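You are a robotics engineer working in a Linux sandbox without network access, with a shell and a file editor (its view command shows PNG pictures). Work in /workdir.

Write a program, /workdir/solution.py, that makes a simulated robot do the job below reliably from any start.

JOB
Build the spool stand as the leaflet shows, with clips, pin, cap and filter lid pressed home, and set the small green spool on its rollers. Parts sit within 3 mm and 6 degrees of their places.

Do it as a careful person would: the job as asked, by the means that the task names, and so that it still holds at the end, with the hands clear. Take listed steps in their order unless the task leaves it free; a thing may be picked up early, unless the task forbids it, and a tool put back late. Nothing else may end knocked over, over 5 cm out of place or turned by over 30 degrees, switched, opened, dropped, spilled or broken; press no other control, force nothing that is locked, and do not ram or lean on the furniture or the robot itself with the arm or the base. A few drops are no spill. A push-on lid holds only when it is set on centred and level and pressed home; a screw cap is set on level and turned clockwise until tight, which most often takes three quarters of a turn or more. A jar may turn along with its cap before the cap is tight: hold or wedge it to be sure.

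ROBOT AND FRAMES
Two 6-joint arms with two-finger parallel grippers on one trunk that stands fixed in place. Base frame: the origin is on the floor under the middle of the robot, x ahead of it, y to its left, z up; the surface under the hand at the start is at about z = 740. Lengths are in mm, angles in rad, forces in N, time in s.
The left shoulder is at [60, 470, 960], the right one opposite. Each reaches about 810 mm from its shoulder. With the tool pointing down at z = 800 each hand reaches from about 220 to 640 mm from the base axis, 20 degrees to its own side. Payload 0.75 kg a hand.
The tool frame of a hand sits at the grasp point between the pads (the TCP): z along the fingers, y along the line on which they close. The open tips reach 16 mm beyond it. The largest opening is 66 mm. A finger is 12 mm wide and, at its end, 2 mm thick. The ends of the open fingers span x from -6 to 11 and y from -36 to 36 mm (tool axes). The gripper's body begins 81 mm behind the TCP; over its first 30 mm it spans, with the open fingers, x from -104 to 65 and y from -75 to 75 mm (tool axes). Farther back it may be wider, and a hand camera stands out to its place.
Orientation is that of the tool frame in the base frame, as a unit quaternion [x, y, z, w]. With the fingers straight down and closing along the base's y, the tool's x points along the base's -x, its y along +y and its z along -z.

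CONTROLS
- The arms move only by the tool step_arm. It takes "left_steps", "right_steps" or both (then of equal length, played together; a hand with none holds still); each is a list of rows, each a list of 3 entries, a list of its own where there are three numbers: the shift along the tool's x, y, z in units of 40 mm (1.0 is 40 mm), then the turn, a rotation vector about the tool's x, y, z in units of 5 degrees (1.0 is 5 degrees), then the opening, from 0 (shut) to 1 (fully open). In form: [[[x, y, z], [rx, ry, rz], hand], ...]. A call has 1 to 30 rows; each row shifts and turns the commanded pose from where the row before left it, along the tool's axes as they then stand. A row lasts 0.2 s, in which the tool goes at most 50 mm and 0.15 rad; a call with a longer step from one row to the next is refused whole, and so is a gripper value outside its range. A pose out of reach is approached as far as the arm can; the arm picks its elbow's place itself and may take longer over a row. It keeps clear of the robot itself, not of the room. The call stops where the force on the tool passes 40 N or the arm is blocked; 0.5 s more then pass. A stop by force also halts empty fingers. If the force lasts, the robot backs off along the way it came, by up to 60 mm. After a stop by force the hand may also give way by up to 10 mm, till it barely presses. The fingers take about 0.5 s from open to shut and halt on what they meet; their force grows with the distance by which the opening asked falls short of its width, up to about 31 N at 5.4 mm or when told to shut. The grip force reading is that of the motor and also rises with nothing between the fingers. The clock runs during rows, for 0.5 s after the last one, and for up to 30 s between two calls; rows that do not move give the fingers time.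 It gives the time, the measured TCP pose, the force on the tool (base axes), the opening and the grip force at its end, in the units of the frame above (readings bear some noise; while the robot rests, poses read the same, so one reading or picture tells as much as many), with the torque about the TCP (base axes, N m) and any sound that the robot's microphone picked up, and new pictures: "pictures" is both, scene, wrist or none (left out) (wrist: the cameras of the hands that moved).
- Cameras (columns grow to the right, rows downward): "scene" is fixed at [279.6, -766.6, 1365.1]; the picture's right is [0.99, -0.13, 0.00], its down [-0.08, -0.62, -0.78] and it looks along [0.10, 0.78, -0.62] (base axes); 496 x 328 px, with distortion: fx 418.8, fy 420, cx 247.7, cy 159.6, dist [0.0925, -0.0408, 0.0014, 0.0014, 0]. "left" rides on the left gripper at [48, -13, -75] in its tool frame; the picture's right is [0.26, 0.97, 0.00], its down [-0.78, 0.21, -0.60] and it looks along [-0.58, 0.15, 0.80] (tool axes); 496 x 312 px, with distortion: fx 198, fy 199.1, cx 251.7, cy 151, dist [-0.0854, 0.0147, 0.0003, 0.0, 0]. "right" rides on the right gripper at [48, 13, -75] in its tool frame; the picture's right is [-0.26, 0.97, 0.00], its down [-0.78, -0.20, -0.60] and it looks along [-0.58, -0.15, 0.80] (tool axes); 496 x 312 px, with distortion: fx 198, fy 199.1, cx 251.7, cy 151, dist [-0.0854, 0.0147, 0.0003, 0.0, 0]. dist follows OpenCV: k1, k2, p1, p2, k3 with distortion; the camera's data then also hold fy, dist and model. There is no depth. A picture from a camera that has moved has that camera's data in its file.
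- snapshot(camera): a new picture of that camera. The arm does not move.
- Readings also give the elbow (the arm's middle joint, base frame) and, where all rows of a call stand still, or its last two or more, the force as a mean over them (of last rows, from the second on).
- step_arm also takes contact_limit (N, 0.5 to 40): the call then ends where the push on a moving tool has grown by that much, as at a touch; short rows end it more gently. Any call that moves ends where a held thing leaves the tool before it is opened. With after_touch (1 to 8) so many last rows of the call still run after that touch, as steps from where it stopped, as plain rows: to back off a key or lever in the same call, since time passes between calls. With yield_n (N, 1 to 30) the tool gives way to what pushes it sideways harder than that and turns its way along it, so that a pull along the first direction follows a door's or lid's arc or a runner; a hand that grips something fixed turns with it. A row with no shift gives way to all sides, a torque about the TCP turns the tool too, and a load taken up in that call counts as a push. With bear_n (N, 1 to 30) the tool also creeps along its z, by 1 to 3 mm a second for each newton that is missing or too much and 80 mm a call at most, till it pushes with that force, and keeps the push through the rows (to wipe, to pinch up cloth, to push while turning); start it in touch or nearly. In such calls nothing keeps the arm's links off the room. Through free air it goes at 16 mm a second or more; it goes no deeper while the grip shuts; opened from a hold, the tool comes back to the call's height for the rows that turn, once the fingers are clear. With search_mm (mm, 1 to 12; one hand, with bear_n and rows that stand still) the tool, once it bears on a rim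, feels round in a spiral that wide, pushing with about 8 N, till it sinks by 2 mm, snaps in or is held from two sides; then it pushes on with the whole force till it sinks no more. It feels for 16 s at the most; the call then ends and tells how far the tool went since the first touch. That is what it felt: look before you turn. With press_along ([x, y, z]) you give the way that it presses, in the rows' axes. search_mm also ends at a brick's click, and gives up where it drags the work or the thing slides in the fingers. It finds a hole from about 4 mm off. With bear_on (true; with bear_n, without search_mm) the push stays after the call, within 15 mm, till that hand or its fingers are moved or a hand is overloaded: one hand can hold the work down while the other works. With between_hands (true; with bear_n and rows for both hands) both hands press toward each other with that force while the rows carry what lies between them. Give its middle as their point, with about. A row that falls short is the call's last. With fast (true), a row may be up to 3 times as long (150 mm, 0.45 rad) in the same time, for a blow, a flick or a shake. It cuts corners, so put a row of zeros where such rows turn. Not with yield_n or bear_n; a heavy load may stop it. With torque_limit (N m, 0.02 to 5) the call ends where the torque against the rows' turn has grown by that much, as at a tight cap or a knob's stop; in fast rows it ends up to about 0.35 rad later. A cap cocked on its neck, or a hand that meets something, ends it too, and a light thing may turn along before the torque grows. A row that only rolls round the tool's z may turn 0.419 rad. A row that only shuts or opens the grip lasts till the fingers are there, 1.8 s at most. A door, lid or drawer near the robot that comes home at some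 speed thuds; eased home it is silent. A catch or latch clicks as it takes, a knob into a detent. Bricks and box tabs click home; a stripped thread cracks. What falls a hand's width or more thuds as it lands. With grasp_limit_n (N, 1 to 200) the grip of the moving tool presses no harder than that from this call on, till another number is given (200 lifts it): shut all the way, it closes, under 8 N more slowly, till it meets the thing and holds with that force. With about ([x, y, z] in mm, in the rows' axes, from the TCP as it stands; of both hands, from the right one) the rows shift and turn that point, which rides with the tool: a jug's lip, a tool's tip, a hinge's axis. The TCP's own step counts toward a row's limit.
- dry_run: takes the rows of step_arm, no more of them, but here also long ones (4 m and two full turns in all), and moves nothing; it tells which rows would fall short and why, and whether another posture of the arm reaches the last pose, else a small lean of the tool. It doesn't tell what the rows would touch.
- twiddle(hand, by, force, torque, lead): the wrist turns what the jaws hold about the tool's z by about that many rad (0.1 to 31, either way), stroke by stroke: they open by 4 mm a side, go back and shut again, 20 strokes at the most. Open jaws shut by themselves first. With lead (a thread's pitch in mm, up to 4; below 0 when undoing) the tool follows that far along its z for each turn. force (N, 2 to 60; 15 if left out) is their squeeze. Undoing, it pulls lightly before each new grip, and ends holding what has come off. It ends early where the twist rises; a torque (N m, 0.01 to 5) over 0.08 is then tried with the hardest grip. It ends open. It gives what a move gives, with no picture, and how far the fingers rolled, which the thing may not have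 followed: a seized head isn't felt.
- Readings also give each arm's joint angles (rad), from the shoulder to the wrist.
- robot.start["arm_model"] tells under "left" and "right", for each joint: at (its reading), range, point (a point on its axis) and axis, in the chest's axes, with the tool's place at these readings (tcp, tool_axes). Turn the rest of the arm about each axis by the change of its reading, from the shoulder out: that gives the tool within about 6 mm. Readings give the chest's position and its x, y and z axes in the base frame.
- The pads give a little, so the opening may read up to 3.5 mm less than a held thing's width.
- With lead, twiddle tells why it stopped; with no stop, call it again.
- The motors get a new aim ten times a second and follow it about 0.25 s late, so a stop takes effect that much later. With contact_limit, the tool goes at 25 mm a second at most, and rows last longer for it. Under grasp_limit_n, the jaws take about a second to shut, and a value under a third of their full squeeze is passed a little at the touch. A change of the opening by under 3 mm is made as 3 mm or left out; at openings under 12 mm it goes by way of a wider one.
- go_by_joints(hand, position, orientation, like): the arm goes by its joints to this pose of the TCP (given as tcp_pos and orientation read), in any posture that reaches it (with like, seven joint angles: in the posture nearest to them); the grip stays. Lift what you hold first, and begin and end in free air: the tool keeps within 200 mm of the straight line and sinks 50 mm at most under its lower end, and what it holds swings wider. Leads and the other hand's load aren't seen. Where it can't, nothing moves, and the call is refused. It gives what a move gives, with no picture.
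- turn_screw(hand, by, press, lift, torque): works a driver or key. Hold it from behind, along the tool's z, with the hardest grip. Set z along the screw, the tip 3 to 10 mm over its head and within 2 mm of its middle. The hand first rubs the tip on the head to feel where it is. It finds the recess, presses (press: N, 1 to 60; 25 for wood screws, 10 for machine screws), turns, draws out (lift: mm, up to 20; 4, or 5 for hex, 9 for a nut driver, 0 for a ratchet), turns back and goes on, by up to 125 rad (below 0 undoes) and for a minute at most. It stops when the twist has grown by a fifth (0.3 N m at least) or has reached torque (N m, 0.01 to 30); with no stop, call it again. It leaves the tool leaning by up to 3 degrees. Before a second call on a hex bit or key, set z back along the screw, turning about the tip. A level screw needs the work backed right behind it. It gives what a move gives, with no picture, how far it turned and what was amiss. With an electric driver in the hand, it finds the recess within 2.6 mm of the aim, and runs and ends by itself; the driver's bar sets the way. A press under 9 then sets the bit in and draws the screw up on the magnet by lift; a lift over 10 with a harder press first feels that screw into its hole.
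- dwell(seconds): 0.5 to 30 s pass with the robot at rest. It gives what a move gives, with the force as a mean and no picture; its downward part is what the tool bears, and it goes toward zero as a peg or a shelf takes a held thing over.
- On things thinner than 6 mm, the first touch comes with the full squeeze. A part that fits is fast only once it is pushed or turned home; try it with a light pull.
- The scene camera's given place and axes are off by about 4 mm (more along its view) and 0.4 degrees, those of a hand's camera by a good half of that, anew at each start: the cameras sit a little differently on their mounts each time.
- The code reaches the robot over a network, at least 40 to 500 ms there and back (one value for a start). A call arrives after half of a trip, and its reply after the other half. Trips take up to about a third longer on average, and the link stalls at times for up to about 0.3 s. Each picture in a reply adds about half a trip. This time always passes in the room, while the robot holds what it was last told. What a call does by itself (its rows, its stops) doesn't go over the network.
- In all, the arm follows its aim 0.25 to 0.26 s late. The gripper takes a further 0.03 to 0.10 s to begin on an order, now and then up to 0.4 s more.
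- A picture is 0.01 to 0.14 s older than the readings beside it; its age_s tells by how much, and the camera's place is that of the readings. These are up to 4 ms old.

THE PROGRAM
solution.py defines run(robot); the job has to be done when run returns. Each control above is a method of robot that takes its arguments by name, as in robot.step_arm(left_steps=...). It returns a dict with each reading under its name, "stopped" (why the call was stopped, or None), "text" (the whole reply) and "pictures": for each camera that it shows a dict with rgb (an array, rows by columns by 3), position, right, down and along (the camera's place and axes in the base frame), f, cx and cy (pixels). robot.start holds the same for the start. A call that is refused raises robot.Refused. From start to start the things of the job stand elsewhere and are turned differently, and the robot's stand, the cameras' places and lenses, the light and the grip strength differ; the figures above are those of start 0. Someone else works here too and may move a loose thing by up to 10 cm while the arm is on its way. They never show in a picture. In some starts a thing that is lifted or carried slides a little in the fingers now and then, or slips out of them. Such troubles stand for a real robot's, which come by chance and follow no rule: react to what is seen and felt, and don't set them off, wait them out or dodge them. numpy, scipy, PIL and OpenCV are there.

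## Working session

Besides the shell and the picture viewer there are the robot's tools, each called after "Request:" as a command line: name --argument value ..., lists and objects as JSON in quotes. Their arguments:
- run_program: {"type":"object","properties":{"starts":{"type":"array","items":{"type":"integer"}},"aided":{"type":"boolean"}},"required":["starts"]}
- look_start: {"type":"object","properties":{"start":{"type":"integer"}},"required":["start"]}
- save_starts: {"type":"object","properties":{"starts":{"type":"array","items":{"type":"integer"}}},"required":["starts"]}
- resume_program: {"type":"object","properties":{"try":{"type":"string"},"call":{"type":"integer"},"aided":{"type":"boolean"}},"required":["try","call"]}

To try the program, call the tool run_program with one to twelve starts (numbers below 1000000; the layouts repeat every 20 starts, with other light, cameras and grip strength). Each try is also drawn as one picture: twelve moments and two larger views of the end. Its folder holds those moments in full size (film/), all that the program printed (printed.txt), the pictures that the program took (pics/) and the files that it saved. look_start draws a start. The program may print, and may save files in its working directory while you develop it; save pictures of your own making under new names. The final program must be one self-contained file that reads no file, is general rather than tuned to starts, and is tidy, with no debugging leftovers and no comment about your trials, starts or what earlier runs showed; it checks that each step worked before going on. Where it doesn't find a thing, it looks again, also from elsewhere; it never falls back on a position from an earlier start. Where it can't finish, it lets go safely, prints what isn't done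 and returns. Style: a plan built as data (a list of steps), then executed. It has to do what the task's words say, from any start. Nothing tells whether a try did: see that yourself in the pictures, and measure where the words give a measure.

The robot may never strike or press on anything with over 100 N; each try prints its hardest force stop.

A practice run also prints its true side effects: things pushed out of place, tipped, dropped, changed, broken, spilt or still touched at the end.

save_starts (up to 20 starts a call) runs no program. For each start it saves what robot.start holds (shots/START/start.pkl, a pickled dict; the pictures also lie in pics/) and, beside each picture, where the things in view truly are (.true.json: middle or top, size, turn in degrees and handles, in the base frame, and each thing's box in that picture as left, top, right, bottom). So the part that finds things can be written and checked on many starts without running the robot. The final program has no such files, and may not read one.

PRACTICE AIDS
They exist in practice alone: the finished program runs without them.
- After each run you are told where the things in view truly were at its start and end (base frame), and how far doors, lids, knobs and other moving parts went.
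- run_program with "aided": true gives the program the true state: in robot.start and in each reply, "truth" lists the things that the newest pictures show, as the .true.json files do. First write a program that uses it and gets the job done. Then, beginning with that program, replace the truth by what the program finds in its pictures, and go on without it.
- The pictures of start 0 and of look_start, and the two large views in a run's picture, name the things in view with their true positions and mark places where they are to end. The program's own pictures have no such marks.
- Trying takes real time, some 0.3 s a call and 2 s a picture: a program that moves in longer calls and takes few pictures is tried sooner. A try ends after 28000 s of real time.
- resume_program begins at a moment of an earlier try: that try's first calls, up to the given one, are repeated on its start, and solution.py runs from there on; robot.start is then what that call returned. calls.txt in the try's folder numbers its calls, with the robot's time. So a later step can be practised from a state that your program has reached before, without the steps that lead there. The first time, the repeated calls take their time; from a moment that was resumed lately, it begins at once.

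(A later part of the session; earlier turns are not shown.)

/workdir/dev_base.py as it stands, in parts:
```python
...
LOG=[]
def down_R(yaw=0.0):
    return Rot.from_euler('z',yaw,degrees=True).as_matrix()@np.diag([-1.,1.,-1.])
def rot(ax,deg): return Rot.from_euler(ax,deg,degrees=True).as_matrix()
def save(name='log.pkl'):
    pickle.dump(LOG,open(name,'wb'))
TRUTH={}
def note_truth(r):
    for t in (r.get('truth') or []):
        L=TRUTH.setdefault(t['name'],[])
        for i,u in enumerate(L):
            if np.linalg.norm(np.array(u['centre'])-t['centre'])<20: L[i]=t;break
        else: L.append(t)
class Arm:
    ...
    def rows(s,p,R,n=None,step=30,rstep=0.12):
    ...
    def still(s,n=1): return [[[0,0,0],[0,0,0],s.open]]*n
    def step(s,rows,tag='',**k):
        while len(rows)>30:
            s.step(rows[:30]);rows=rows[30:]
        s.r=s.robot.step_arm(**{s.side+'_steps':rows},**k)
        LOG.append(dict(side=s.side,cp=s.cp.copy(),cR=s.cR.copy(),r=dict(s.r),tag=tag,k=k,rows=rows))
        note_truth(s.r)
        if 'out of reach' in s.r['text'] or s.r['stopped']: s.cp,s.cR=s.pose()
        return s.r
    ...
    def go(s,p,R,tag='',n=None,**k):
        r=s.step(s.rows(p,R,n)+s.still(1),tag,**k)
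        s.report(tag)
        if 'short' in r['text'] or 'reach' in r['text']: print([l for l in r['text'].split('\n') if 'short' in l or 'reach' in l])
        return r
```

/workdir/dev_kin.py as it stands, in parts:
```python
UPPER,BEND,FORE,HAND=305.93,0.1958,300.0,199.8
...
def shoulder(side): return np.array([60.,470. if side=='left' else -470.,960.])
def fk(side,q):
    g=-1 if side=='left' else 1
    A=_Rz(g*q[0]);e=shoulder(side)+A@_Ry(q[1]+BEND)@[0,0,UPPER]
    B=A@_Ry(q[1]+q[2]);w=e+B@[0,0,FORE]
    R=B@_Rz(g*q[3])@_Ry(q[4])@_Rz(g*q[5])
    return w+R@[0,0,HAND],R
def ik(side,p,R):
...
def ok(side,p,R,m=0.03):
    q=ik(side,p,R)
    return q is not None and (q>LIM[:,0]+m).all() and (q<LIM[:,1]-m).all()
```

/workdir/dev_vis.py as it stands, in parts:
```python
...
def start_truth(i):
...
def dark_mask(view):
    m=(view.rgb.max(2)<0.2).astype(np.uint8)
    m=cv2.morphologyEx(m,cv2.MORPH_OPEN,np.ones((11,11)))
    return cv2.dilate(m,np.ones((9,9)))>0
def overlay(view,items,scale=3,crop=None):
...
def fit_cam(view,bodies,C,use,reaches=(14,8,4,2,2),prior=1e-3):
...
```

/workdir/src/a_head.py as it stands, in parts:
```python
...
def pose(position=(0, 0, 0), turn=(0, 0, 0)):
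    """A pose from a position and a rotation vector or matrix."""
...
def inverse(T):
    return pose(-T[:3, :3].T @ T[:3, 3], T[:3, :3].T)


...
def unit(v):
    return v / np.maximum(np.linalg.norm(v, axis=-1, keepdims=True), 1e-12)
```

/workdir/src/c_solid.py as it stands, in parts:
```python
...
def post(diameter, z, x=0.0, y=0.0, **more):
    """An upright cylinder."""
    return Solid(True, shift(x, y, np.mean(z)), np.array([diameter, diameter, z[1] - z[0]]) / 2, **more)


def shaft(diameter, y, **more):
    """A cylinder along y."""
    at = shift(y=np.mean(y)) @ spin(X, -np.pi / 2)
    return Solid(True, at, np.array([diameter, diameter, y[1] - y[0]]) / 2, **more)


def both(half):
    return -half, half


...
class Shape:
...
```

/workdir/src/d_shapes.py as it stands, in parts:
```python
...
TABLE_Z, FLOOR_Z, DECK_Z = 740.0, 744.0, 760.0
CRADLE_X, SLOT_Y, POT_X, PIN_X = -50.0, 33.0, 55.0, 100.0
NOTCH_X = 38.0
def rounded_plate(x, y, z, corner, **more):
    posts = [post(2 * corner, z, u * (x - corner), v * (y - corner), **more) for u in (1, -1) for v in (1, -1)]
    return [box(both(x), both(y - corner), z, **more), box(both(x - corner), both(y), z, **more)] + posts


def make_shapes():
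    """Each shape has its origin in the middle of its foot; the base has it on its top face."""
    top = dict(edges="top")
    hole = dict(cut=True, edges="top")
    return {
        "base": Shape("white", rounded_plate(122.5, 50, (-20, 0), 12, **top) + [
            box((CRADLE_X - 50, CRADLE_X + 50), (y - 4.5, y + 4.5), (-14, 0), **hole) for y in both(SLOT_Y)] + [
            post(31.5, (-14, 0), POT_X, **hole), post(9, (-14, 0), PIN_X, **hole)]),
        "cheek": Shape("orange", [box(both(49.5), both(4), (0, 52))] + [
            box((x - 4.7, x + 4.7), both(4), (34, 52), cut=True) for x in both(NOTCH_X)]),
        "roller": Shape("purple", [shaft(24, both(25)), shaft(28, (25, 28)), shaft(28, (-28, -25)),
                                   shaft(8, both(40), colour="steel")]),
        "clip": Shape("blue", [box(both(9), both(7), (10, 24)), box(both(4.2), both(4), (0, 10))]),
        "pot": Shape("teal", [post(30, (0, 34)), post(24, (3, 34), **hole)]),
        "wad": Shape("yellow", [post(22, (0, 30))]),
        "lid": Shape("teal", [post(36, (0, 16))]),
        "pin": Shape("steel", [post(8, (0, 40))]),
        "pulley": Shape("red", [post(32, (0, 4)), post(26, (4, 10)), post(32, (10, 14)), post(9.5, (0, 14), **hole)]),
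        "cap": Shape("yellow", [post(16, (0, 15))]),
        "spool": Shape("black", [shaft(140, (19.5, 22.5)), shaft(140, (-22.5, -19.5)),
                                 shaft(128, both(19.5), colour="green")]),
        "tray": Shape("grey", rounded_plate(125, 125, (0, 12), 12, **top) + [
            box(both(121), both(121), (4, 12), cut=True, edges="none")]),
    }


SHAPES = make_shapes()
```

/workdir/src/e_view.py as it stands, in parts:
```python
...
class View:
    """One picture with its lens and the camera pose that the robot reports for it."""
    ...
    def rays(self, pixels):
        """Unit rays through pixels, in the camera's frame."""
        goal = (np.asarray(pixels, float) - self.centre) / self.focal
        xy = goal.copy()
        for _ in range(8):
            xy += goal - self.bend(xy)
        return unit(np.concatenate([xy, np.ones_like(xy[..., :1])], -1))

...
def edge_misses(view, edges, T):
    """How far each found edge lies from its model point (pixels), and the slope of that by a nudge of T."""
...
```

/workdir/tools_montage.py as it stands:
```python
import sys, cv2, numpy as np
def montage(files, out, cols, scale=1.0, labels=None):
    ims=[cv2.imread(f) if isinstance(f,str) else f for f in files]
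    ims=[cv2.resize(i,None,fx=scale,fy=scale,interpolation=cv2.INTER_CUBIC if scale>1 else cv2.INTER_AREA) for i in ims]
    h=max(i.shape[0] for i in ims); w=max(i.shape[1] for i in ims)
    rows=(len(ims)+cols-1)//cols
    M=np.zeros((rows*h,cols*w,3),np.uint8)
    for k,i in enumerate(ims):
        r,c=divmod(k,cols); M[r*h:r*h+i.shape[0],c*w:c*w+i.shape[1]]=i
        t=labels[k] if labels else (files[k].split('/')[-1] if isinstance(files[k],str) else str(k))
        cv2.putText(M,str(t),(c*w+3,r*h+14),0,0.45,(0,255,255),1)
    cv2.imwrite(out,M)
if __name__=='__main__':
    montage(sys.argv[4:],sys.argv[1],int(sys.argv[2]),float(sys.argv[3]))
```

View /workdir/tmp/a.png

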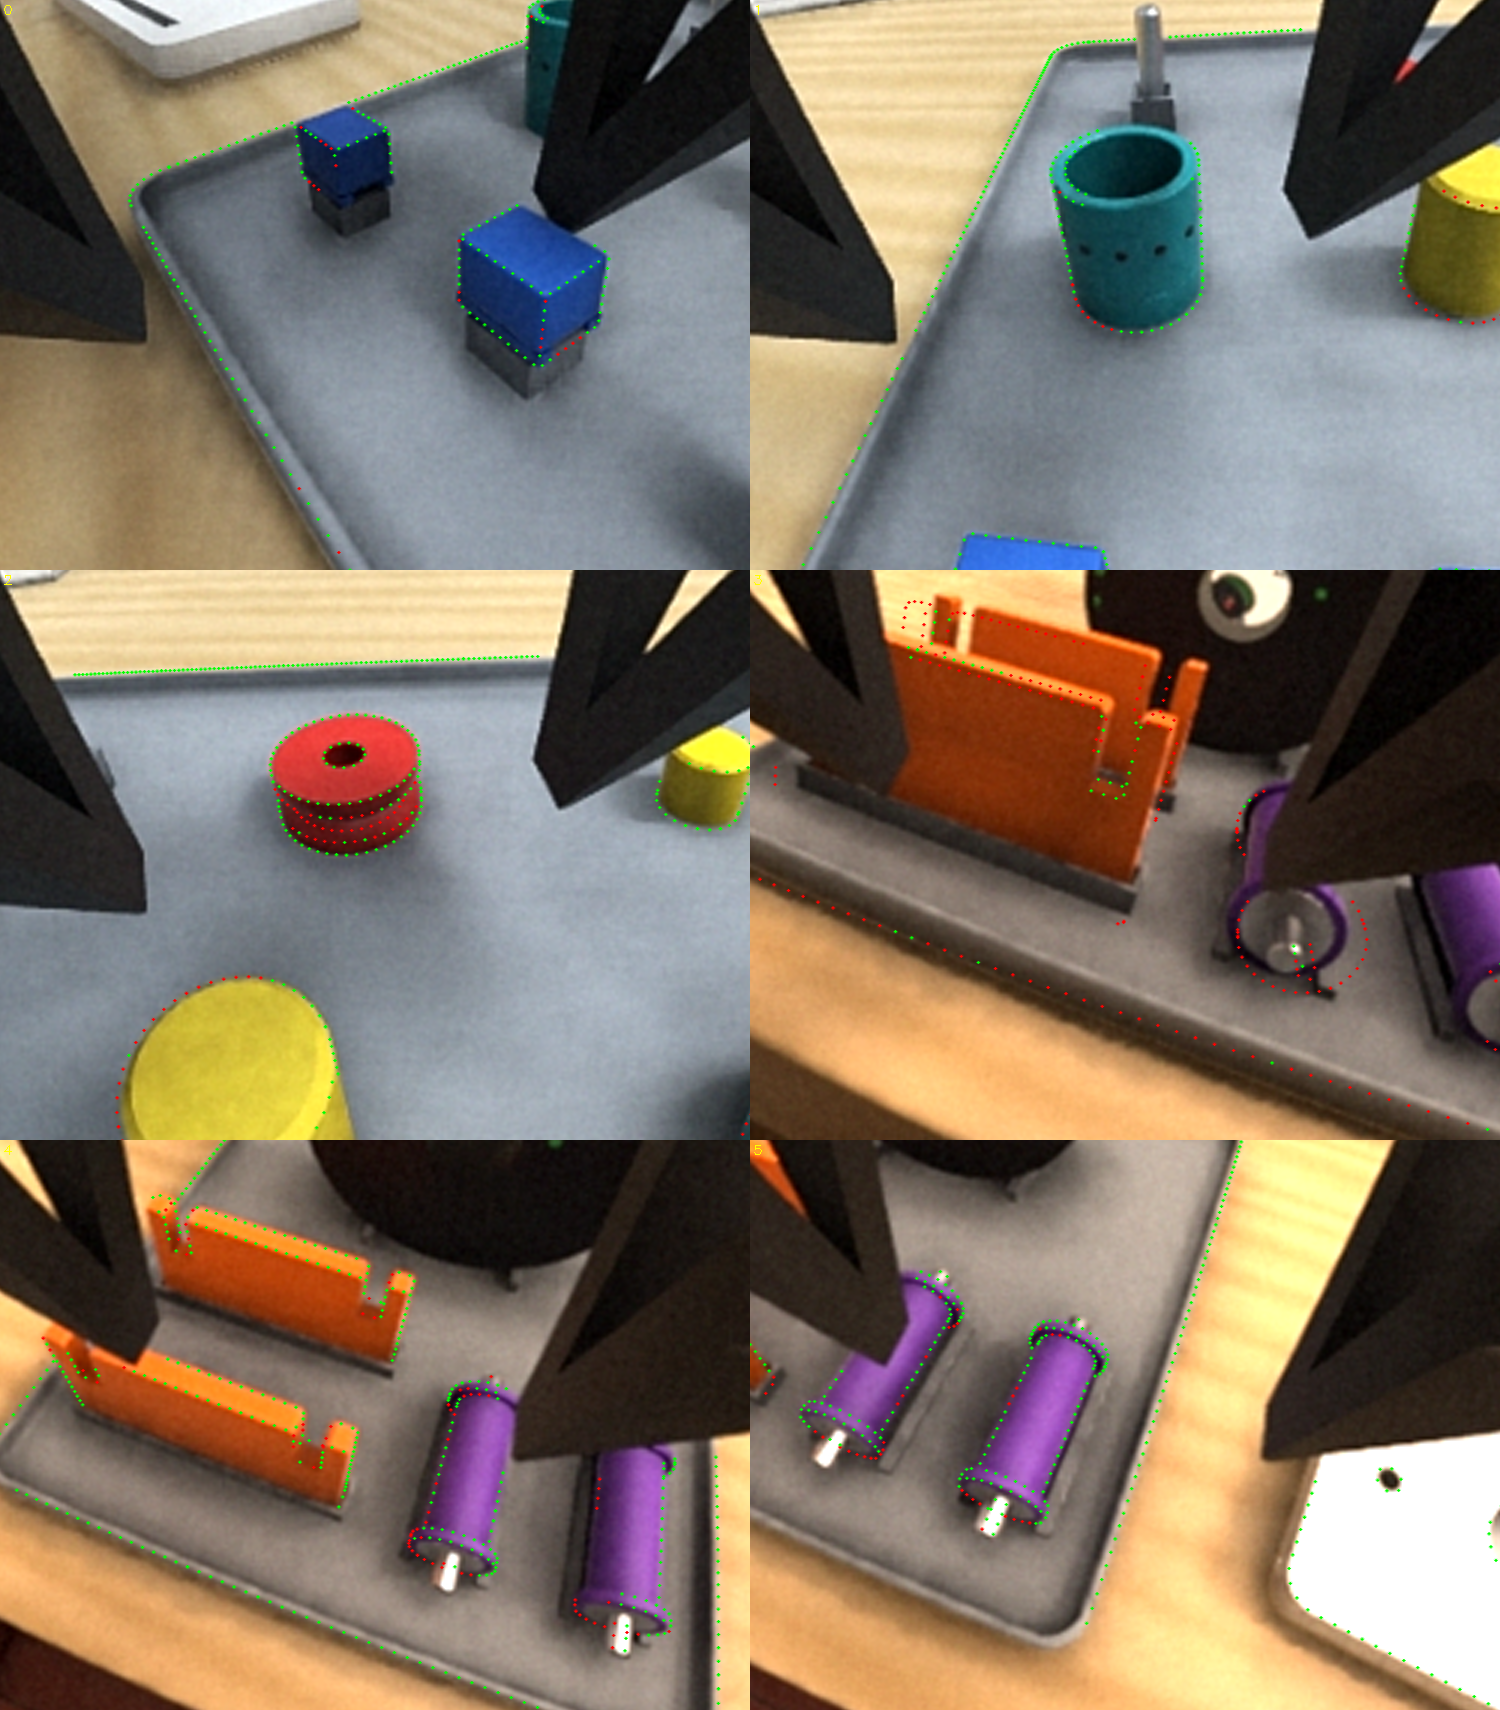

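```bash
cd /workdir; cat dev_base.py dev_kin.py - > solution.py <<'E'
def run(robot):
    L=Arm(robot,'left');Rr=Arm(robot,'right');note_truth(robot.start)
    T=lambda n:sorted([np.array(t['centre']) for t in TRUTH[n]],key=lambda c:c[0]+c[1]*0.3)
    b=T('spool stand base')[0];rng=np.random.default_rng(1)
    L.go([300,400,1000],down_R(0))
    for arm,sg,tr in ((Rr,1,T('filter wad')[0]),(L,-1,T('spool roller')[0])):
        n=0
        while n<26:
            c=b+rng.uniform(-50,50,3)*[1,1,0] if n<18 else tr+rng.uniform(-30,30,3)*[1,1,0]
            d=c-shoulder(arm.side);az=np.degrees(np.arctan2(d[1],d[0]))
            yaw=az+rng.uniform(-75,75);tilt=rng.uniform(-5,25)
            if n>=18 and arm is L: yaw=rng.uniform(-100,0);tilt=rng.uniform(0,10)
            R=rot('z',yaw)@rot('y',-tilt)@down_R(0)
            cam=np.array([48,13*sg,-75.])
            p=c+R@cam/np.linalg.norm(cam)*rng.uniform(70,160)
            if p[2]<(800 if n<18 else 840) or not ok(arm.side,p,R,0.08) or not ok(arm.side,p+[0,0,25],R) or abs(ik(arm.side,p,R)[4])<0.5 or abs(ik(arm.side,p,R)[3])>1: continue
            n+=1
            if n%2: arm.step(arm.rows(arm.cp+[0,0,25],arm.cR)+arm.rows(p+[0,0,25],R))
            arm.step(arm.rows(p,R)+arm.still(2),pictures='wrist',tag='cal')
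            if n==18:
                R=rot('z',sg*45)@down_R(0)
                arm.go(b+[-30,-sg*30,60],R)
                for o in (45,30,15,8,0):
                    arm.open=o/66;arm.step(arm.still(5),pictures='wrist',tag='fing')
                arm.open=1.0;arm.step(arm.still(5),pictures='wrist',tag='fing')
                arm.go(arm.cp+[0,0,80],R)
        arm.go([330,-sg*350,1000],down_R(0))
    for l in LOG: l['r'].pop('truth',None)
    save()
E
```

```text
(no output)
```

Request:
run_program --starts '[114,212,317]' --aided true

```text
start 114: the program ran to its end; ended at 228 s after 97 calls; force stops 0; side effects: none; picture: runs/008_start114/film.png
truly, at the start (base frame, mm): spool stand base middle [344.0, 90.0, 750.0], turned 96.0 degrees; side cheek middle [329.0, 452.0, 770.0], turned -89.0 degrees; spool roller middle [351.0, 364.0, 758.0], turned -89.0 degrees; side cheek middle [389.0, 454.0, 770.0], turned -89.0 degrees; spool roller middle [352.0, 309.0, 758.0], turned -89.0 degrees; filter pot middle [400.0, -157.0, 761.0], turned -87.0 degrees; filter wad middle [404.0, -227.0, 759.0], turned -87.0 degrees; guide pulley middle [479.0, -222.0, 751.0], turned -87.0 degrees; small green spool middle [475.0, 402.0, 814.0], turned -89.0 degrees; axle clip middle [325.0, -156.0, 756.0], turned -87.0 degrees; axle clip middle [328.0, -211.0, 756.0], turned -87.0 degrees; axle clip middle [332.0, -266.0, 756.0], turned -87.0 degrees; axle clip middle [335.0, -321.0, 756.0], turned -87.0 degrees; filter lid middle [409.0, -302.0, 752.0], turned -87.0 degrees; pulley pin middle [475.0, -152.0, 764.0], turned -87.0 degrees; pin cap middle [484.0, -297.0, 751.0], turned -87.0 degrees
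truly, at the end (base frame, mm): spool stand base middle [344.0, 90.0, 750.0], turned 96.0 degrees; side cheek middle [329.0, 452.0, 770.0], turned -89.0 degrees; spool roller middle [351.0, 364.0, 758.0], turned -89.0 degrees; side cheek middle [389.0, 454.0, 770.0], turned -89.0 degrees; spool roller middle [352.0, 309.0, 758.0], turned -89.0 degrees; filter pot middle [400.0, -157.0, 761.0], turned -87.0 degrees; filter wad middle [404.0, -227.0, 759.0], turned -87.0 degrees; guide pulley middle [479.0, -222.0, 751.0], turned -87.0 degrees; small green spool middle [475.0, 402.0, 814.0], turned -89.0 degrees; axle clip middle [325.0, -156.0, 756.0], turned -87.0 degrees; axle clip middle [328.0, -211.0, 756.0], turned -87.0 degrees; axle clip middle [332.0, -266.0, 756.0], turned -87.0 degrees; axle clip middle [335.0, -321.0, 756.0], turned -87.0 degrees; filter lid middle [409.0, -302.0, 752.0], turned -87.0 degrees; pulley pin middle [475.0, -152.0, 764.0], turned -87.0 degrees; pin cap middle [484.0, -297.0, 751.0], turned -87.0 degrees
left  [ 300.  400. 1000.] err [-1.2 -2.5 -0.3] [-0.46 -0.11 -0.11] F [5.1, -3.4, 1.4] None t 2.9
right  [314.  60. 810.] err [ 4.2 -2.  -0.7] [-0.34 -0.39  0.28] F [-5.9, -11.7, 1.2] None t 68.0
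right  [314.  60. 890.] err [  2.3  -4.4 -19. ] [-2.19  0.21  0.18] F [1.2, 1.2, -4.7] None t 81.9
right  [ 330. -350. 1000.] err [-6.   0.  -3.7] [0.8  0.46 0.46] F [-4.2, -1.2, -3.4] None t 112.0
left  [314. 120. 810.] err [-1.6 -0.9  1.8] [ 0.29 -0.49 -0.18] F [-6.1, 7.4, 1.6] None t 186.2
left  [314. 120. 890.] err [-2.5  1.1 -8.8] [ 1.26  0.35 -0.18] F [-0.1, -0.8, -5.4] None t 201.4
left  [ 330.  350. 1000.] err [-3.2 -2.6  0.4] [-0.23  0.   -0.46] F [-5.6, 2.6, -3.2] None t 227.8

start 212: the program ran to its end; ended at 248 s after 97 calls; force stops 0; side effects: none; picture: runs/008_start212/film.png
truly, at the start (base frame, mm): spool stand base middle [341.0, -16.0, 750.0], turned -98.0 degrees; side cheek middle [348.0, 395.0, 770.0], turned -103.0 degrees; spool roller middle [347.0, 304.0, 758.0], turned -103.0 degrees; side cheek middle [406.0, 382.0, 770.0], turned -103.0 degrees; spool roller middle [335.0, 251.0, 758.0], turned -103.0 degrees; filter pot middle [424.0, -245.0, 761.0], turned -105.0 degrees; filter wad middle [406.0, -312.0, 759.0], turned -105.0 degrees; guide pulley middle [478.0, -332.0, 751.0], turned -105.0 degrees; small green spool middle [477.0, 311.0, 814.0], turned -103.0 degrees; axle clip middle [353.0, -220.0, 756.0], turned -105.0 degrees; axle clip middle [339.0, -273.0, 756.0], turned -105.0 degrees; axle clip middle [324.0, -327.0, 756.0], turned -105.0 degrees; axle clip middle [310.0, -380.0, 756.0], turned -105.0 degrees; filter lid middle [387.0, -385.0, 752.0], turned -105.0 degrees; pulley pin middle [497.0, -264.0, 764.0], turned -105.0 degrees; pin cap middle [459.0, -404.0, 751.0], turned -105.0 degrees
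truly, at the end (base frame, mm): spool stand base middle [341.0, -16.0, 750.0], turned -98.0 degrees; side cheek middle [348.0, 395.0, 770.0], turned -103.0 degrees; spool roller middle [347.0, 304.0, 758.0], turned -103.0 degrees; side cheek middle [406.0, 382.0, 770.0], turned -103.0 degrees; spool roller middle [335.0, 251.0, 758.0], turned -103.0 degrees; filter pot middle [424.0, -245.0, 761.0], turned -105.0 degrees; filter wad middle [406.0, -312.0, 759.0], turned -105.0 degrees; guide pulley middle [478.0, -332.0, 751.0], turned -105.0 degrees; small green spool middle [477.0, 311.0, 814.0], turned -103.0 degrees; axle clip middle [353.0, -220.0, 756.0], turned -105.0 degrees; axle clip middle [339.0, -273.0, 756.0], turned -105.0 degrees; axle clip middle [324.0, -327.0, 756.0], turned -105.0 degrees; axle clip middle [310.0, -380.0, 756.0], turned -105.0 degrees; filter lid middle [387.0, -385.0, 752.0], turned -105.0 degrees; pulley pin middle [497.0, -264.0, 764.0], turned -105.0 degrees; pin cap middle [459.0, -404.0, 751.0], turned -105.0 degrees
left  [ 300.  400. 1000.] err [-0.5  0.6 -1. ] [-0.8  -0.23  0.11] F [6.4, -1.8, 1.9] None t 4.0
right  [311. -46. 810.] err [-0.9 -2.8  0. ] [-0.55 -0.47 -0.33] F [-5.5, -9.9, 1.0] None t 80.5
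right  [311. -46. 890.] err [ -0.8  -4.7 -13.1] [-1.65  0.68  0.03] F [-0.9, -0.2, -4.3] None t 95.7
right  [ 330. -350. 1000.] err [-4.3 -0.1 -5.1] [-0.34  1.03  0.46] F [0.6, 0.8, -5.7] None t 128.9
left  [311.  14. 810.] err [2.  0.2 0.3] [-0.13 -0.32 -0.18] F [4.9, -6.7, -0.8] None t 201.0
left  [311.  14. 890.] err [ -1.3   4.7 -10.4] [1.09 0.54 0.33] F [0.4, 0.0, -4.6] None t 216.8
left  [ 330.  350. 1000.] err [-4.9 -0.8 -4.3] [-0.34  0.8  -0.34] F [-0.7, -0.8, -3.5] None t 247.6

start 317: the program ran to its end; ended at 214 s after 97 calls; force stops 0; side effects: none; picture: runs/008_start317/film.png
truly, at the start (base frame, mm): spool stand base middle [396.0, 18.0, 750.0], turned -140.0 degrees; side cheek middle [321.0, 359.0, 770.0], turned -80.0 degrees; spool roller middle [356.0, 274.0, 758.0], turned -80.0 degrees; side cheek middle [381.0, 369.0, 770.0], turned -80.0 degrees; spool roller middle [366.0, 220.0, 758.0], turned -80.0 degrees; filter pot middle [425.0, -254.0, 761.0], turned -102.0 degrees; filter wad middle [409.0, -322.0, 759.0], turned -102.0 degrees; guide pulley middle [483.0, -338.0, 751.0], turned -102.0 degrees; small green spool middle [473.0, 331.0, 814.0], turned -80.0 degrees; axle clip middle [352.0, -233.0, 756.0], turned -102.0 degrees; axle clip middle [341.0, -286.0, 756.0], turned -102.0 degrees; axle clip middle [329.0, -340.0, 756.0], turned -102.0 degrees; axle clip middle [317.0, -394.0, 756.0], turned -102.0 degrees; filter lid middle [393.0, -395.0, 752.0], turned -102.0 degrees; pulley pin middle [498.0, -270.0, 764.0], turned -102.0 degrees; pin cap middle [466.0, -412.0, 751.0], turned -102.0 degrees
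truly, at the end (base frame, mm): spool stand base middle [396.0, 18.0, 750.0], turned -140.0 degrees; side cheek middle [321.0, 359.0, 770.0], turned -80.0 degrees; spool roller middle [356.0, 274.0, 758.0], turned -80.0 degrees; side cheek middle [381.0, 369.0, 770.0], turned -80.0 degrees; spool roller middle [366.0, 220.0, 758.0], turned -80.0 degrees; filter pot middle [425.0, -254.0, 761.0], turned -102.0 degrees; filter wad middle [409.0, -322.0, 759.0], turned -102.0 degrees; guide pulley middle [483.0, -338.0, 751.0], turned -102.0 degrees; small green spool middle [473.0, 331.0, 814.0], turned -80.0 degrees; axle clip middle [352.0, -233.0, 756.0], turned -102.0 degrees; axle clip middle [341.0, -286.0, 756.0], turned -102.0 degrees; axle clip middle [329.0, -340.0, 756.0], turned -102.0 degrees; axle clip middle [317.0, -394.0, 756.0], turned -102.0 degrees; filter lid middle [393.0, -395.0, 752.0], turned -102.0 degrees; pulley pin middle [498.0, -270.0, 764.0], turned -102.0 degrees; pin cap middle [466.0, -412.0, 751.0], turned -102.0 degrees
left  [ 300.  400. 1000.] err [ 0.6 -1.1 -0.9] [-0.92  0.   -0.23] F [6.7, -3.7, 2.5] None t 3.2
right  [366. -12. 810.] err [  0.3  -2.4 -14.6] [-2.09  0.25 -0.33] F [9.0, 16.3, -3.5] None t 69.0
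right  [366. -12. 890.] err [  0.6  -4.3 -15.9] [-2.41  0.74  0.18] F [-1.8, -2.6, -5.1] None t 81.5
right  [ 330. -350. 1000.] err [-0.8 -2.9 -5.9] [-0.46  0.8  -0.23] F [-0.3, -0.8, -5.7] None t 111.0
left  [366.  48. 810.] err [-2.6 -1.4 -7.1] [ 0.84  0.52 -0.18] F [7.6, -12.2, -4.2] None t 177.6
left  [366.  48. 890.] err [ -3.6   0.7 -12.5] [ 1.27  0.96 -0.43] F [-0.7, 0.7, -5.7] None t 190.8
left  [ 330.  350. 1000.] err [-4.4 -1.5 -5.5] [-0.34  0.69 -0.57] F [-0.6, -0.8, -5.5] None t 213.5
```

```bash
cd /workdir; python3 - <<'E'
s=open('src/d_shapes.py').read()
a=s.index('    return {\n        "base"');b=s.index('SHAPES = make_shapes()')
s=s[:a]+'''    return {
        "base": Shape("white", rounded_plate(122.5, 50, (-20, 0), 10.5, **top) + [
            box((CRADLE_X - 50, CRADLE_X + 50), (y - 4, y + 4), (-14, 0), **hole) for y in both(SLOT_Y)] + [
            post(30.9, (-14, 0), POT_X, **hole), post(8.2, (-14, 0), PIN_X, **hole)]),
        "cheek": Shape("orange", [box(both(49.5), both(3.8), (0, 52))] + [
            box((x - 4.5, x + 4.5), both(3.8), (33, 52), cut=True) for x in both(NOTCH_X)]),
        "roller": Shape("purple", [shaft(22, both(25.5)), shaft(28, (25.5, 28.5)), shaft(28, (-28.5, -25.5)),
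                                   shaft(8, both(40), colour="steel", edges="none")]),
        "clip": Shape("blue", [box(both(8.8), both(7), (10, 24)), box(both(4.2), both(4), (0, 10))]),
        "pot": Shape("teal", [post(30, (0, 34)), post(24, (3, 34), **hole)]),
        "wad": Shape("yellow", [post(22, (0, 30))]),
        "lid": Shape("teal", [post(36, (0, 16))]),
        "pin": Shape("steel", [post(8, (0, 40))]),
        "pulley": Shape("red", [post(32, (0, 3.6)), post(26, (3.6, 10.4)), post(32, (10.4, 14)),
                                post(9, (0, 14), **hole)]),
        "cap": Shape("yellow", [post(16, (0, 15))]),
        "spool": Shape("black", [shaft(140, (19.5, 22.5)), shaft(140, (-22.5, -19.5)),
                                 shaft(128, both(19.5), colour="green")]),
        "tray": Shape("grey", rounded_plate(125, 125, (0, 12), 12, **top) + [
            box(both(121), both(121), (4, 12), cut=True, edges="none")]),
    }


'''+s[b:]
s=s.replace("CRADLE_X, SLOT_Y, POT_X, PIN_X = -50.0, 33.0, 55.0, 100.0","CRADLE_X, SLOT_Y, POT_X, PIN_X = -47.5, 34.0, 51.5, 100.5")
open('src/d_shapes.py','w').write(s)
E
cat >> dev_vis.py <<'E'
def prep(pic):
    v=View(pic);k=0.85/np.percentile(v.rgb.max(2),97);v.rgb*=k;v.hidden=dark_mask(v);v.rgb=v.rgb**2.2;return v
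def tool_of(r,s): return pose(r[s+'_tcp_pos'],Rotation.from_quat(r[s+'_orientation']).as_matrix())
def show(view,items,*a,**k):
    import copy
    v=copy.copy(view);v.rgb=np.clip(v.rgb,0,1)**(1/2.2);return overlay(v,items,*a,**k)
def score(view,items):
    r=np.concatenate([edge_misses(view,e,T)[0] for e,T in items if len(e.points)]);s=np.concatenate([e.strength for e,T in items if len(e.points)])
    return np.mean((np.abs(r)<0.5)&(s>0.3)),len(r)
E
cat > tmp/cal1.py <<'E'
exec(open('dev_vis.py').read())
out=[]
for st in (114,212,317):
  B=start_truth(st);last={'left':np.eye(4),'right':np.eye(4)};n={'left':0,'right':0};sc=[]
  for l in pickle.load(open(f'runs/008_start{st}/log.pkl','rb')):
    if l['tag'] not in('cal','fing'): continue
    s=l['side'];n[s]+=1;v=prep(l['r']['pictures'][s]);tool=tool_of(l['r'],s)
    use=['base'] if n[s]<=24 else ['base','clip','pot','wad','lid','pulley','cap','cheek','roller','tray']
    best=None
    for C0,re in ((pose(tool[:3,3])@last[s]@pose(-tool[:3,3])@v.reported,(10,6,4,2,2)),(v.reported,(30,20,12,8,4,2,2))):
        C,it=fit_cam(v,B,C0,use,re);q=score(v,it)
        if best is None or q[0]>best[0][0]: best=(q,C)
        if q[0]>0.8: break
    q,C=best
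    if q[0]>0.75:
        g=gap(tool,C@inverse(v.reported)@tool);last[s]=pose(g[:3],g[3:])
    sc.append(int(q[0]*100))
    out.append(dict(st=st,side=s,C=C,rep=v.reported,tool=tool,q=q,joints=np.delete(l['r'][s+'_joint angles'],2),cp=l['cp'],cR=l['cR'],tag=l['tag'],base=n[s]<=24,F=l['r'][s+'_contact_force']))
  print(st,sc)
pickle.dump(out,open('tmp/cal.pkl','wb'))
E
python3 tmp/cal1.py
cat > tmp/cal2.py <<'E'
exec(open('dev_vis.py').read());exec(open('dev_kin.py').read())
D=pickle.load(open('tmp/cal.pkl','rb'))
def jac(side,q):
    p,R=fk(side,q);J=[]
    for j in range(6):
        d=np.zeros(6);d[j]=1e-5;p2,R2=fk(side,q+d);J.append(gap(pose(p,R),pose(p2,R2))*1e5)
    return np.array(J).T
for st in (114,212,317):
  for s in ('right','left'):
    S=[d for d in D if d['st']==st and d['side']==s and d['q'][0]>0.75 and d['base'] and d['tag']=='cal']
    M=np.mean([inverse(d['tool'])@d['rep'] for d in S],0)
    print(st,s,len(S),'mount',M[:3,3])
    for model in ('off','off+sag','off+sag+play'):
      A=[];y=[]
      for d in S:
        tool=d['rep']@inverse(pose(M[:3,3],Rotation.from_matrix(M[:3,:3]).as_matrix()))
        q=ik(s,tool[:3,3],tool[:3,:3]);J=jac(s,q);R=tool[:3,:3]
        g=gap(tool,d['C']@inverse(d['rep'])@tool)
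        cols=[J,np.kron(np.eye(2),R),np.array([[1,0,-tool[1,3]],[0,1,tool[0,3]],[0,0,0],[0,0,0],[0,0,0],[0,0,1]])[:,:2]]
        if 'sag' in model:
            f=q[1]+q[2];hz=R[:,2]*100
            ax=J[3:].T;tw=[np.cross(hz,-Z)@ax[j] for j in range(6)]
            t=[0,300*np.sin(q[1]+BEND)+150*np.sin(f)+tw[1]*0.4,200*np.sin(f)+tw[2]*0.6,tw[3],tw[4],0]
            cols.append((J*np.array(t)/100)[:,1:5])
        if 'play' in model:
            qc=ik(s,d['cp'],d['cR']);cols.append(J*np.tanh((qc-q-[0,-0.01,0.006,0,-0.004,0])/0.003))
        W=np.array([1,1,1,150,150,150])[:,None]
        A.append(np.hstack(cols)*W);y.append(g*W[:,0])
      A=np.vstack(A);y=np.concatenate(y);n=A.shape[1]
      sig=np.r_[[0.04]*6,[3]*3,[0.005]*3,[0.5]*2,[0.02]*(n-14)]
      x=np.linalg.solve(A.T@A/0.3**2+np.diag(sig**-2.),A.T@y/0.3**2);r=(y-A@x).reshape(-1,6)
      print('  ',model,'rms',r.std(0)*[1,1,1,1/150/DEG,1/150/DEG,1/150/DEG],'off',x[:6]/DEG,'mnt',x[6:9],x[9:12]/DEG,x[14:]/DEG)
E
python3 tmp/cal2.py
```

```text
114 [99, 99, 100, 99, 99, 100, 98, 96, 100, 100, 99, 100, 100, 100, 100, 98, 98, 99, 98, 97, 100, 98, 100, 99, 68, 69, 68, 69, 73, 69, 75, 71, 99, 100, 86, 99, 100, 100, 91, 100, 85, 86, 99, 93, 100, 90, 89, 100, 99, 99, 96, 95, 96, 91, 92, 95, 61, 63, 48, 58, 64, 74, 53, 63]
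212 [96, 96, 99, 99, 99, 94, 82, 98, 95, 98, 93, 96, 81, 98, 99, 97, 85, 99, 91, 98, 91, 98, 97, 97, 70, 70, 72, 71, 74, 67, 74, 70, 97, 92, 100, 99, 98, 99, 99, 99, 97, 99, 100, 99, 92, 100, 95, 99, 100, 98, 99, 91, 98, 97, 99, 98, 69, 62, 50, 67, 68, 67, 63, 53]
317 [93, 98, 68, 96, 91, 98, 99, 89, 92, 95, 99, 93, 97, 83, 95, 92, 87, 92, 91, 83, 82, 79, 72, 87, 62, 71, 67, 67, 61, 64, 62, 73, 99, 100, 99, 100, 99, 96, 96, 98, 99, 99, 98, 97, 100, 98, 99, 100, 97, 95, 98, 97, 97, 99, 98, 99, 65, 65, 61, 64, 63, 73, 83, 74]
114 right 18 mount [ 46.99  11.95 -76.  ]
   off rms [0.32 0.56 0.43 0.11 0.15 0.08] off [ 0.57 -0.37  0.46 -0.94 -1.62  4.63] mnt [ 2.26  1.13 -0.77] [ 0.09 -0.17  0.07] []
   off+sag rms [0.3  0.55 0.43 0.1  0.15 0.08] off [ 0.58 -0.57 -0.22 -0.98 -1.63  4.66] mnt [ 2.19  1.2  -0.08] [ 0.06 -0.23  0.07] [0.   0.45 0.48 0.25]
   off+sag+play rms [0.35 0.51 0.41 0.1  0.13 0.07] off [ 0.59 -0.39 -0.49 -0.82 -1.86  4.68] mnt [ 2.23  1.22 -0.08] [ 0.06 -0.22  0.07] [-0.07  0.69  0.4   0.56  0.   -0.02  0.03 -0.16 -0.13  0.05]
114 left 18 mount [ 48.09 -12.14 -76.4 ]
   off rms [0.54 0.24 0.51 0.07 0.2  0.08] off [-0.61 -0.25  0.17  2.32 -0.   -1.62] mnt [-0.66  1.55  0.23] [0.02 0.   0.03] []
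   off+sag rms [0.53 0.25 0.5  0.07 0.2  0.07] off [-0.61 -0.19  0.47  2.3   0.04 -1.64] mnt [-0.76  1.51  0.28] [ 0.03 -0.02  0.03] [-0.01 -0.21  0.35 -0.  ]
   off+sag+play rms [0.47 0.26 0.41 0.07 0.21 0.08] off [-0.62 -0.15  0.39  2.21  0.01 -1.64] mnt [-0.92  1.53  0.18] [ 0.03 -0.06  0.03] [-0.02 -0.11  0.42  0.07  0.01 -0.05  0.01  0.12  0.   -0.01]
212 right 18 mount [ 46.99  12.64 -75.8 ]
   off rms [4.63 4.96 7.89 0.3  1.19 0.12] off [ 1.45 -0.28  1.28 -2.41 -1.06  5.  ] mnt [-0.17  2.92  1.6 ] [ 0.05 -0.71  0.08] []
   off+sag rms [4.43 4.91 7.77 0.41 1.17 0.22] off [ 1.52 -2.14  0.47 -2.62 -1.44  5.22] mnt [0.8  3.03 2.79] [-0.12 -0.59  0.08] [ 0.29  1.16 -0.43 -1.74]
   off+sag+play rms [4.41 4.74 7.6  0.43 1.19 0.24] off [ 1.37 -1.64  0.66 -1.98 -1.42  5.13] mnt [0.87 2.76 2.24] [-0.06 -0.55  0.08] [ 0.18  0.86 -1.31 -1.92  0.07  0.17  0.29 -0.49 -0.    0.3 ]
212 left 18 mount [ 48.22 -12.77 -76.24]
   off rms [0.57 0.34 0.47 0.11 0.26 0.1 ] off [-0.36 -0.27  0.53  1.41 -1.41 -0.57] mnt [ 3.23  1.73 -2.85] [ 0.27 -0.36  0.01] []
   off+sag rms [0.57 0.33 0.46 0.11 0.26 0.1 ] off [-0.36 -0.47  0.67  1.41 -1.4  -0.57] mnt [ 3.27  1.74 -2.58] [ 0.27 -0.36  0.01] [ 0.04 -0.06  0.03  0.01]
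   off+sag+play rms [0.57 0.32 0.43 0.11 0.26 0.1 ] off [-0.36 -0.46  0.46  1.41 -1.45 -0.58] mnt [ 3.28  1.76 -2.43] [ 0.27 -0.36  0.01] [ 0.04  0.03  0.02  0.25  0.01 -0.02 -0.06 -0.    0.05 -0.01]
317 right 17 mount [ 47.82  12.21 -75.82]
   off rms [0.62 0.63 0.86 0.34 0.38 0.15] off [-0.41 -0.07  0.32  1.33  0.48  0.47] mnt [0.84 0.35 2.6 ] [-0.24 -0.63  0.01] []
   off+sag rms [0.58 0.66 0.86 0.34 0.38 0.1 ] off [-0.42  0.6  -0.11  1.35  0.37  0.44] mnt [0.78 0.37 1.12] [-0.24 -0.58  0.01] [-0.12  0.2  -0.59 -0.72]
   off+sag+play rms [0.53 0.65 0.82 0.34 0.39 0.1 ] off [-0.45  0.5   0.1   1.2   0.45  0.43] mnt [0.85 0.38 1.37] [-0.23 -0.56  0.01] [-0.08  0.03 -0.68 -0.49  0.03  0.01 -0.04  0.16  0.02 -0.03]
317 left 18 mount [ 47.31 -12.19 -75.9 ]
   off rms [0.41 0.44 0.51 0.19 0.18 0.07] off [ 0.26  0.37 -0.84 -0.28 -0.21 -0.06] mnt [-0.85 -1.7   0.54] [ 0.04 -0.35  0.  ] []
   off+sag rms [0.41 0.43 0.51 0.18 0.18 0.07] off [ 0.26  0.47 -0.72 -0.28 -0.2  -0.05] mnt [-0.91 -1.71  0.45] [ 0.04 -0.36  0.  ] [-0.02 -0.08  0.17 -0.06]
   off+sag+play rms [0.38 0.43 0.5  0.18 0.18 0.06] off [ 0.27  0.52 -0.93 -0.28 -0.21 -0.05] mnt [-0.98 -1.69  0.42] [ 0.04 -0.37  0.  ] [-0.03  0.04  0.13  0.12  0.01 -0.02 -0.01  0.01  0.04  0.03]
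```

```bash
cd /workdir; cat > tmp/t.py <<'E'
exec(open('dev_vis.py').read())
Lg=[l for l in pickle.load(open('runs/008_start114/log.pkl','rb')) if l['tag']=='fing' and l['side']=='left']
print([l['r']['left_opening'] for l in Lg],[l['r']['left_finger_force'] for l in Lg])
ims=[]
for i in (5,1,3,4):
    im=Lg[i]['r']['pictures']['left']['rgb'];im=(255*(im/255.)**0.6).astype(np.uint8)[...,::-1].copy()
    im=cv2.resize(im,None,fx=2,fy=2,interpolation=cv2.INTER_CUBIC)
    for x in range(0,496,50): cv2.line(im,(2*x,0),(2*x,8),(0,0,255));cv2.putText(im,str(x),(2*x,20),0,0.4,(0,0,255))
    for y in range(0,312,50): cv2.line(im,(0,2*y),(8,2*y),(0,0,255));cv2.putText(im,str(y),(10,2*y+4),0,0.4,(0,0,255))
    ims.append(im)
montage(ims,'tmp/a.png',2)
E
python3 tmp/t.py
```

```text
[44.8, 30.0, 14.8, 8.0, 0.0, 65.7] [0.1, 0.0, 0.1, 0.0, 25.9, 0.1]
```

View /workdir/tmp/a.png

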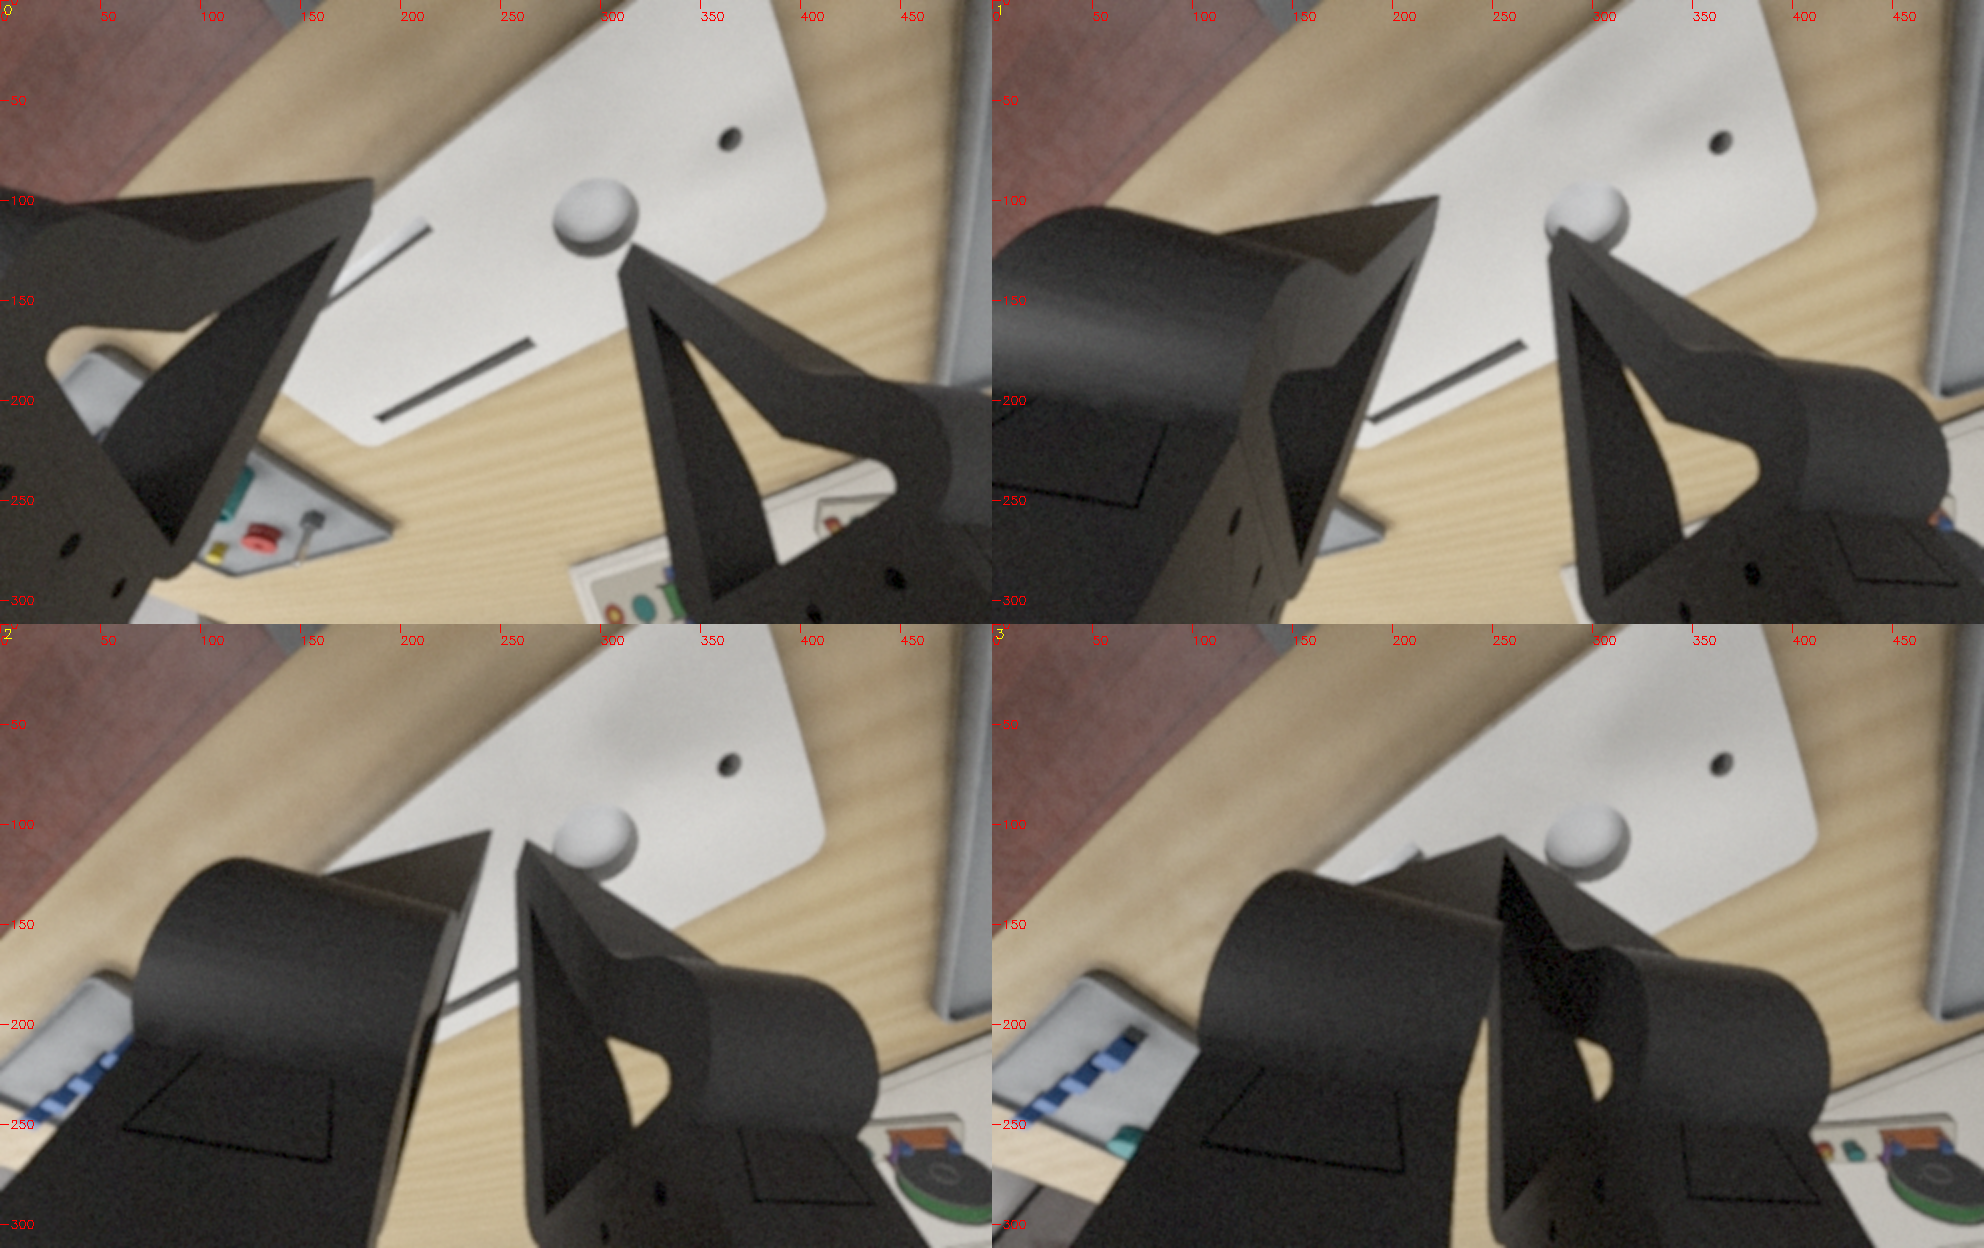

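```bash
cd /workdir; cat > tmp/t.py <<'E'
exec(open('dev_vis.py').read())
Lg=[l for l in pickle.load(open('runs/008_start114/log.pkl','rb')) if l['tag']=='fing' and l['side']=='left']
v=View(Lg[0]['r']['pictures']['left']);M=inverse(tool_of(Lg[0]['r'],'left'))@v.reported
print(M);M[:3,3]+=[-0.7,1.55,0.25]
def ray(o,sg,uv):
    d=M[:3,:3]@v.rays(np.array([uv],float))[0];p=M[:3,3].copy()
    p[1]-=sg*o/2;f=np.array([1,sg,1]);return p*f,d*f
def tri(obs):
    rs=[ray(*o) for o in obs]
    A=sum(np.eye(3)-np.outer(d,d) for o,d in rs);b=sum((np.eye(3)-np.outer(d,d))@o for o,d in rs);P=np.linalg.solve(A,b)
    return P,np.round([np.linalg.norm(np.cross(P-o,d)) for o,d in rs],1)
a,b,c=65.7,30,8
print('A',*tri([(a,-1,(186.5,89)),(a,1,(316,121.5)),(b,-1,(223.5,97.5)),(b,1,(283.5,113)),(c,-1,(245.5,102.5)),(c,1,(263,108))]))
print('B',*tri([(a,-1,(185.5,106)),(a,1,(309,136.5)),(b,-1,(221,113)),(b,1,(279,128)),(c,1,(258,124))]))
print('E',*tri([(a,-1,(103,121)),(a,1,(404,187)),(b,-1,(181,137)),(b,1,(355,175)),(c,1,(305,166))]))
print('F',*tri([(a,-1,(50,104)),(a,1,(450,196)),(b,-1,(163,131)),(b,1,(385,178)),(c,-1,(228,145)),(c,1,(330,168))]))
print('G',*tri([(b,-1,(52,104)),(b,1,(430,184)),(c,-1,(120,117)),(c,1,(398,177))]))
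print('G2',*tri([(b,1,(478,235)),(c,-1,(67,190)),(c,1,(439,228))]))
print('C',*tri([(a,-1,(95,280)),(b,-1,(153,298)),(b,1,(294,300)),(c,1,(264,305))]))
print('holetip',*tri([(a,-1,(169,118)),(a,1,(325,152)),(b,-1,(211,128)),(b,1,(289,144))]))
print('holefar',*tri([(a,-1,(87,273)),(a,1,(356,301)),(b,-1,(155,283)),(b,1,(307,298)),(c,1,(273,296))]))
obs=[(a,-1,(45,102)),(a,1,(440,186)),(b,-1,(113,117)),(b,1,(392,176)),(c,-1,(163,126)),(c,1,(358,170))]
A=tri([(a,-1,(186.5,89)),(a,1,(316,121.5)),(b,-1,(223.5,97.5)),(b,1,(283.5,113)),(c,-1,(245.5,102.5)),(c,1,(263,108))])[0]
def res(x):
    t=unit(np.r_[x,-35]-A);return [(ray(*o)[0]-A)@unit(np.cross(t,ray(*o)[1])) for o in obs]
o=least_squares(res,[15,15]);print('D',o.x,o.fun)
E
python3 tmp/t.py
```

```text
[[  0.25  -0.78  -0.58  48.56]
 [  0.97   0.21   0.15 -11.72]
 [  0.    -0.6    0.8  -76.44]
 [  0.     0.     0.     1.  ]]
A [11.21 -0.29 11.29] [1.2 0.2 0.5 0.5 0.3 1.2]
B [ 3.36 -0.58  9.75] [1.4 0.6 0.8 1.  1.3]
E [ 23.8    3.43 -43.52] [2.1 0.6 0.3 1.9 0.7]
F [ 29.54   4.87 -50.46] [0.8 0.7 0.4 0.5 0.4 0.2]
G [ 26.78  25.75 -44.99] [0.8 0.5 0.4 0.2]
G2 [ 28.04  22.34 -60.43] [1.  1.9 1.1]
C [-18.62   5.57 -57.93] [1.6 1.5 1.4 1.5]
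holetip [ 6.31  0.72 -8.13] [1.1 0.3 0.4 1. ]
holefar [-11.15   5.5  -58.12] [1.7 0.4 0.6 0.9 1.7]
D [22.05 17.08] [-1.05  0.44 -0.2   0.32  0.33  0.11]
```

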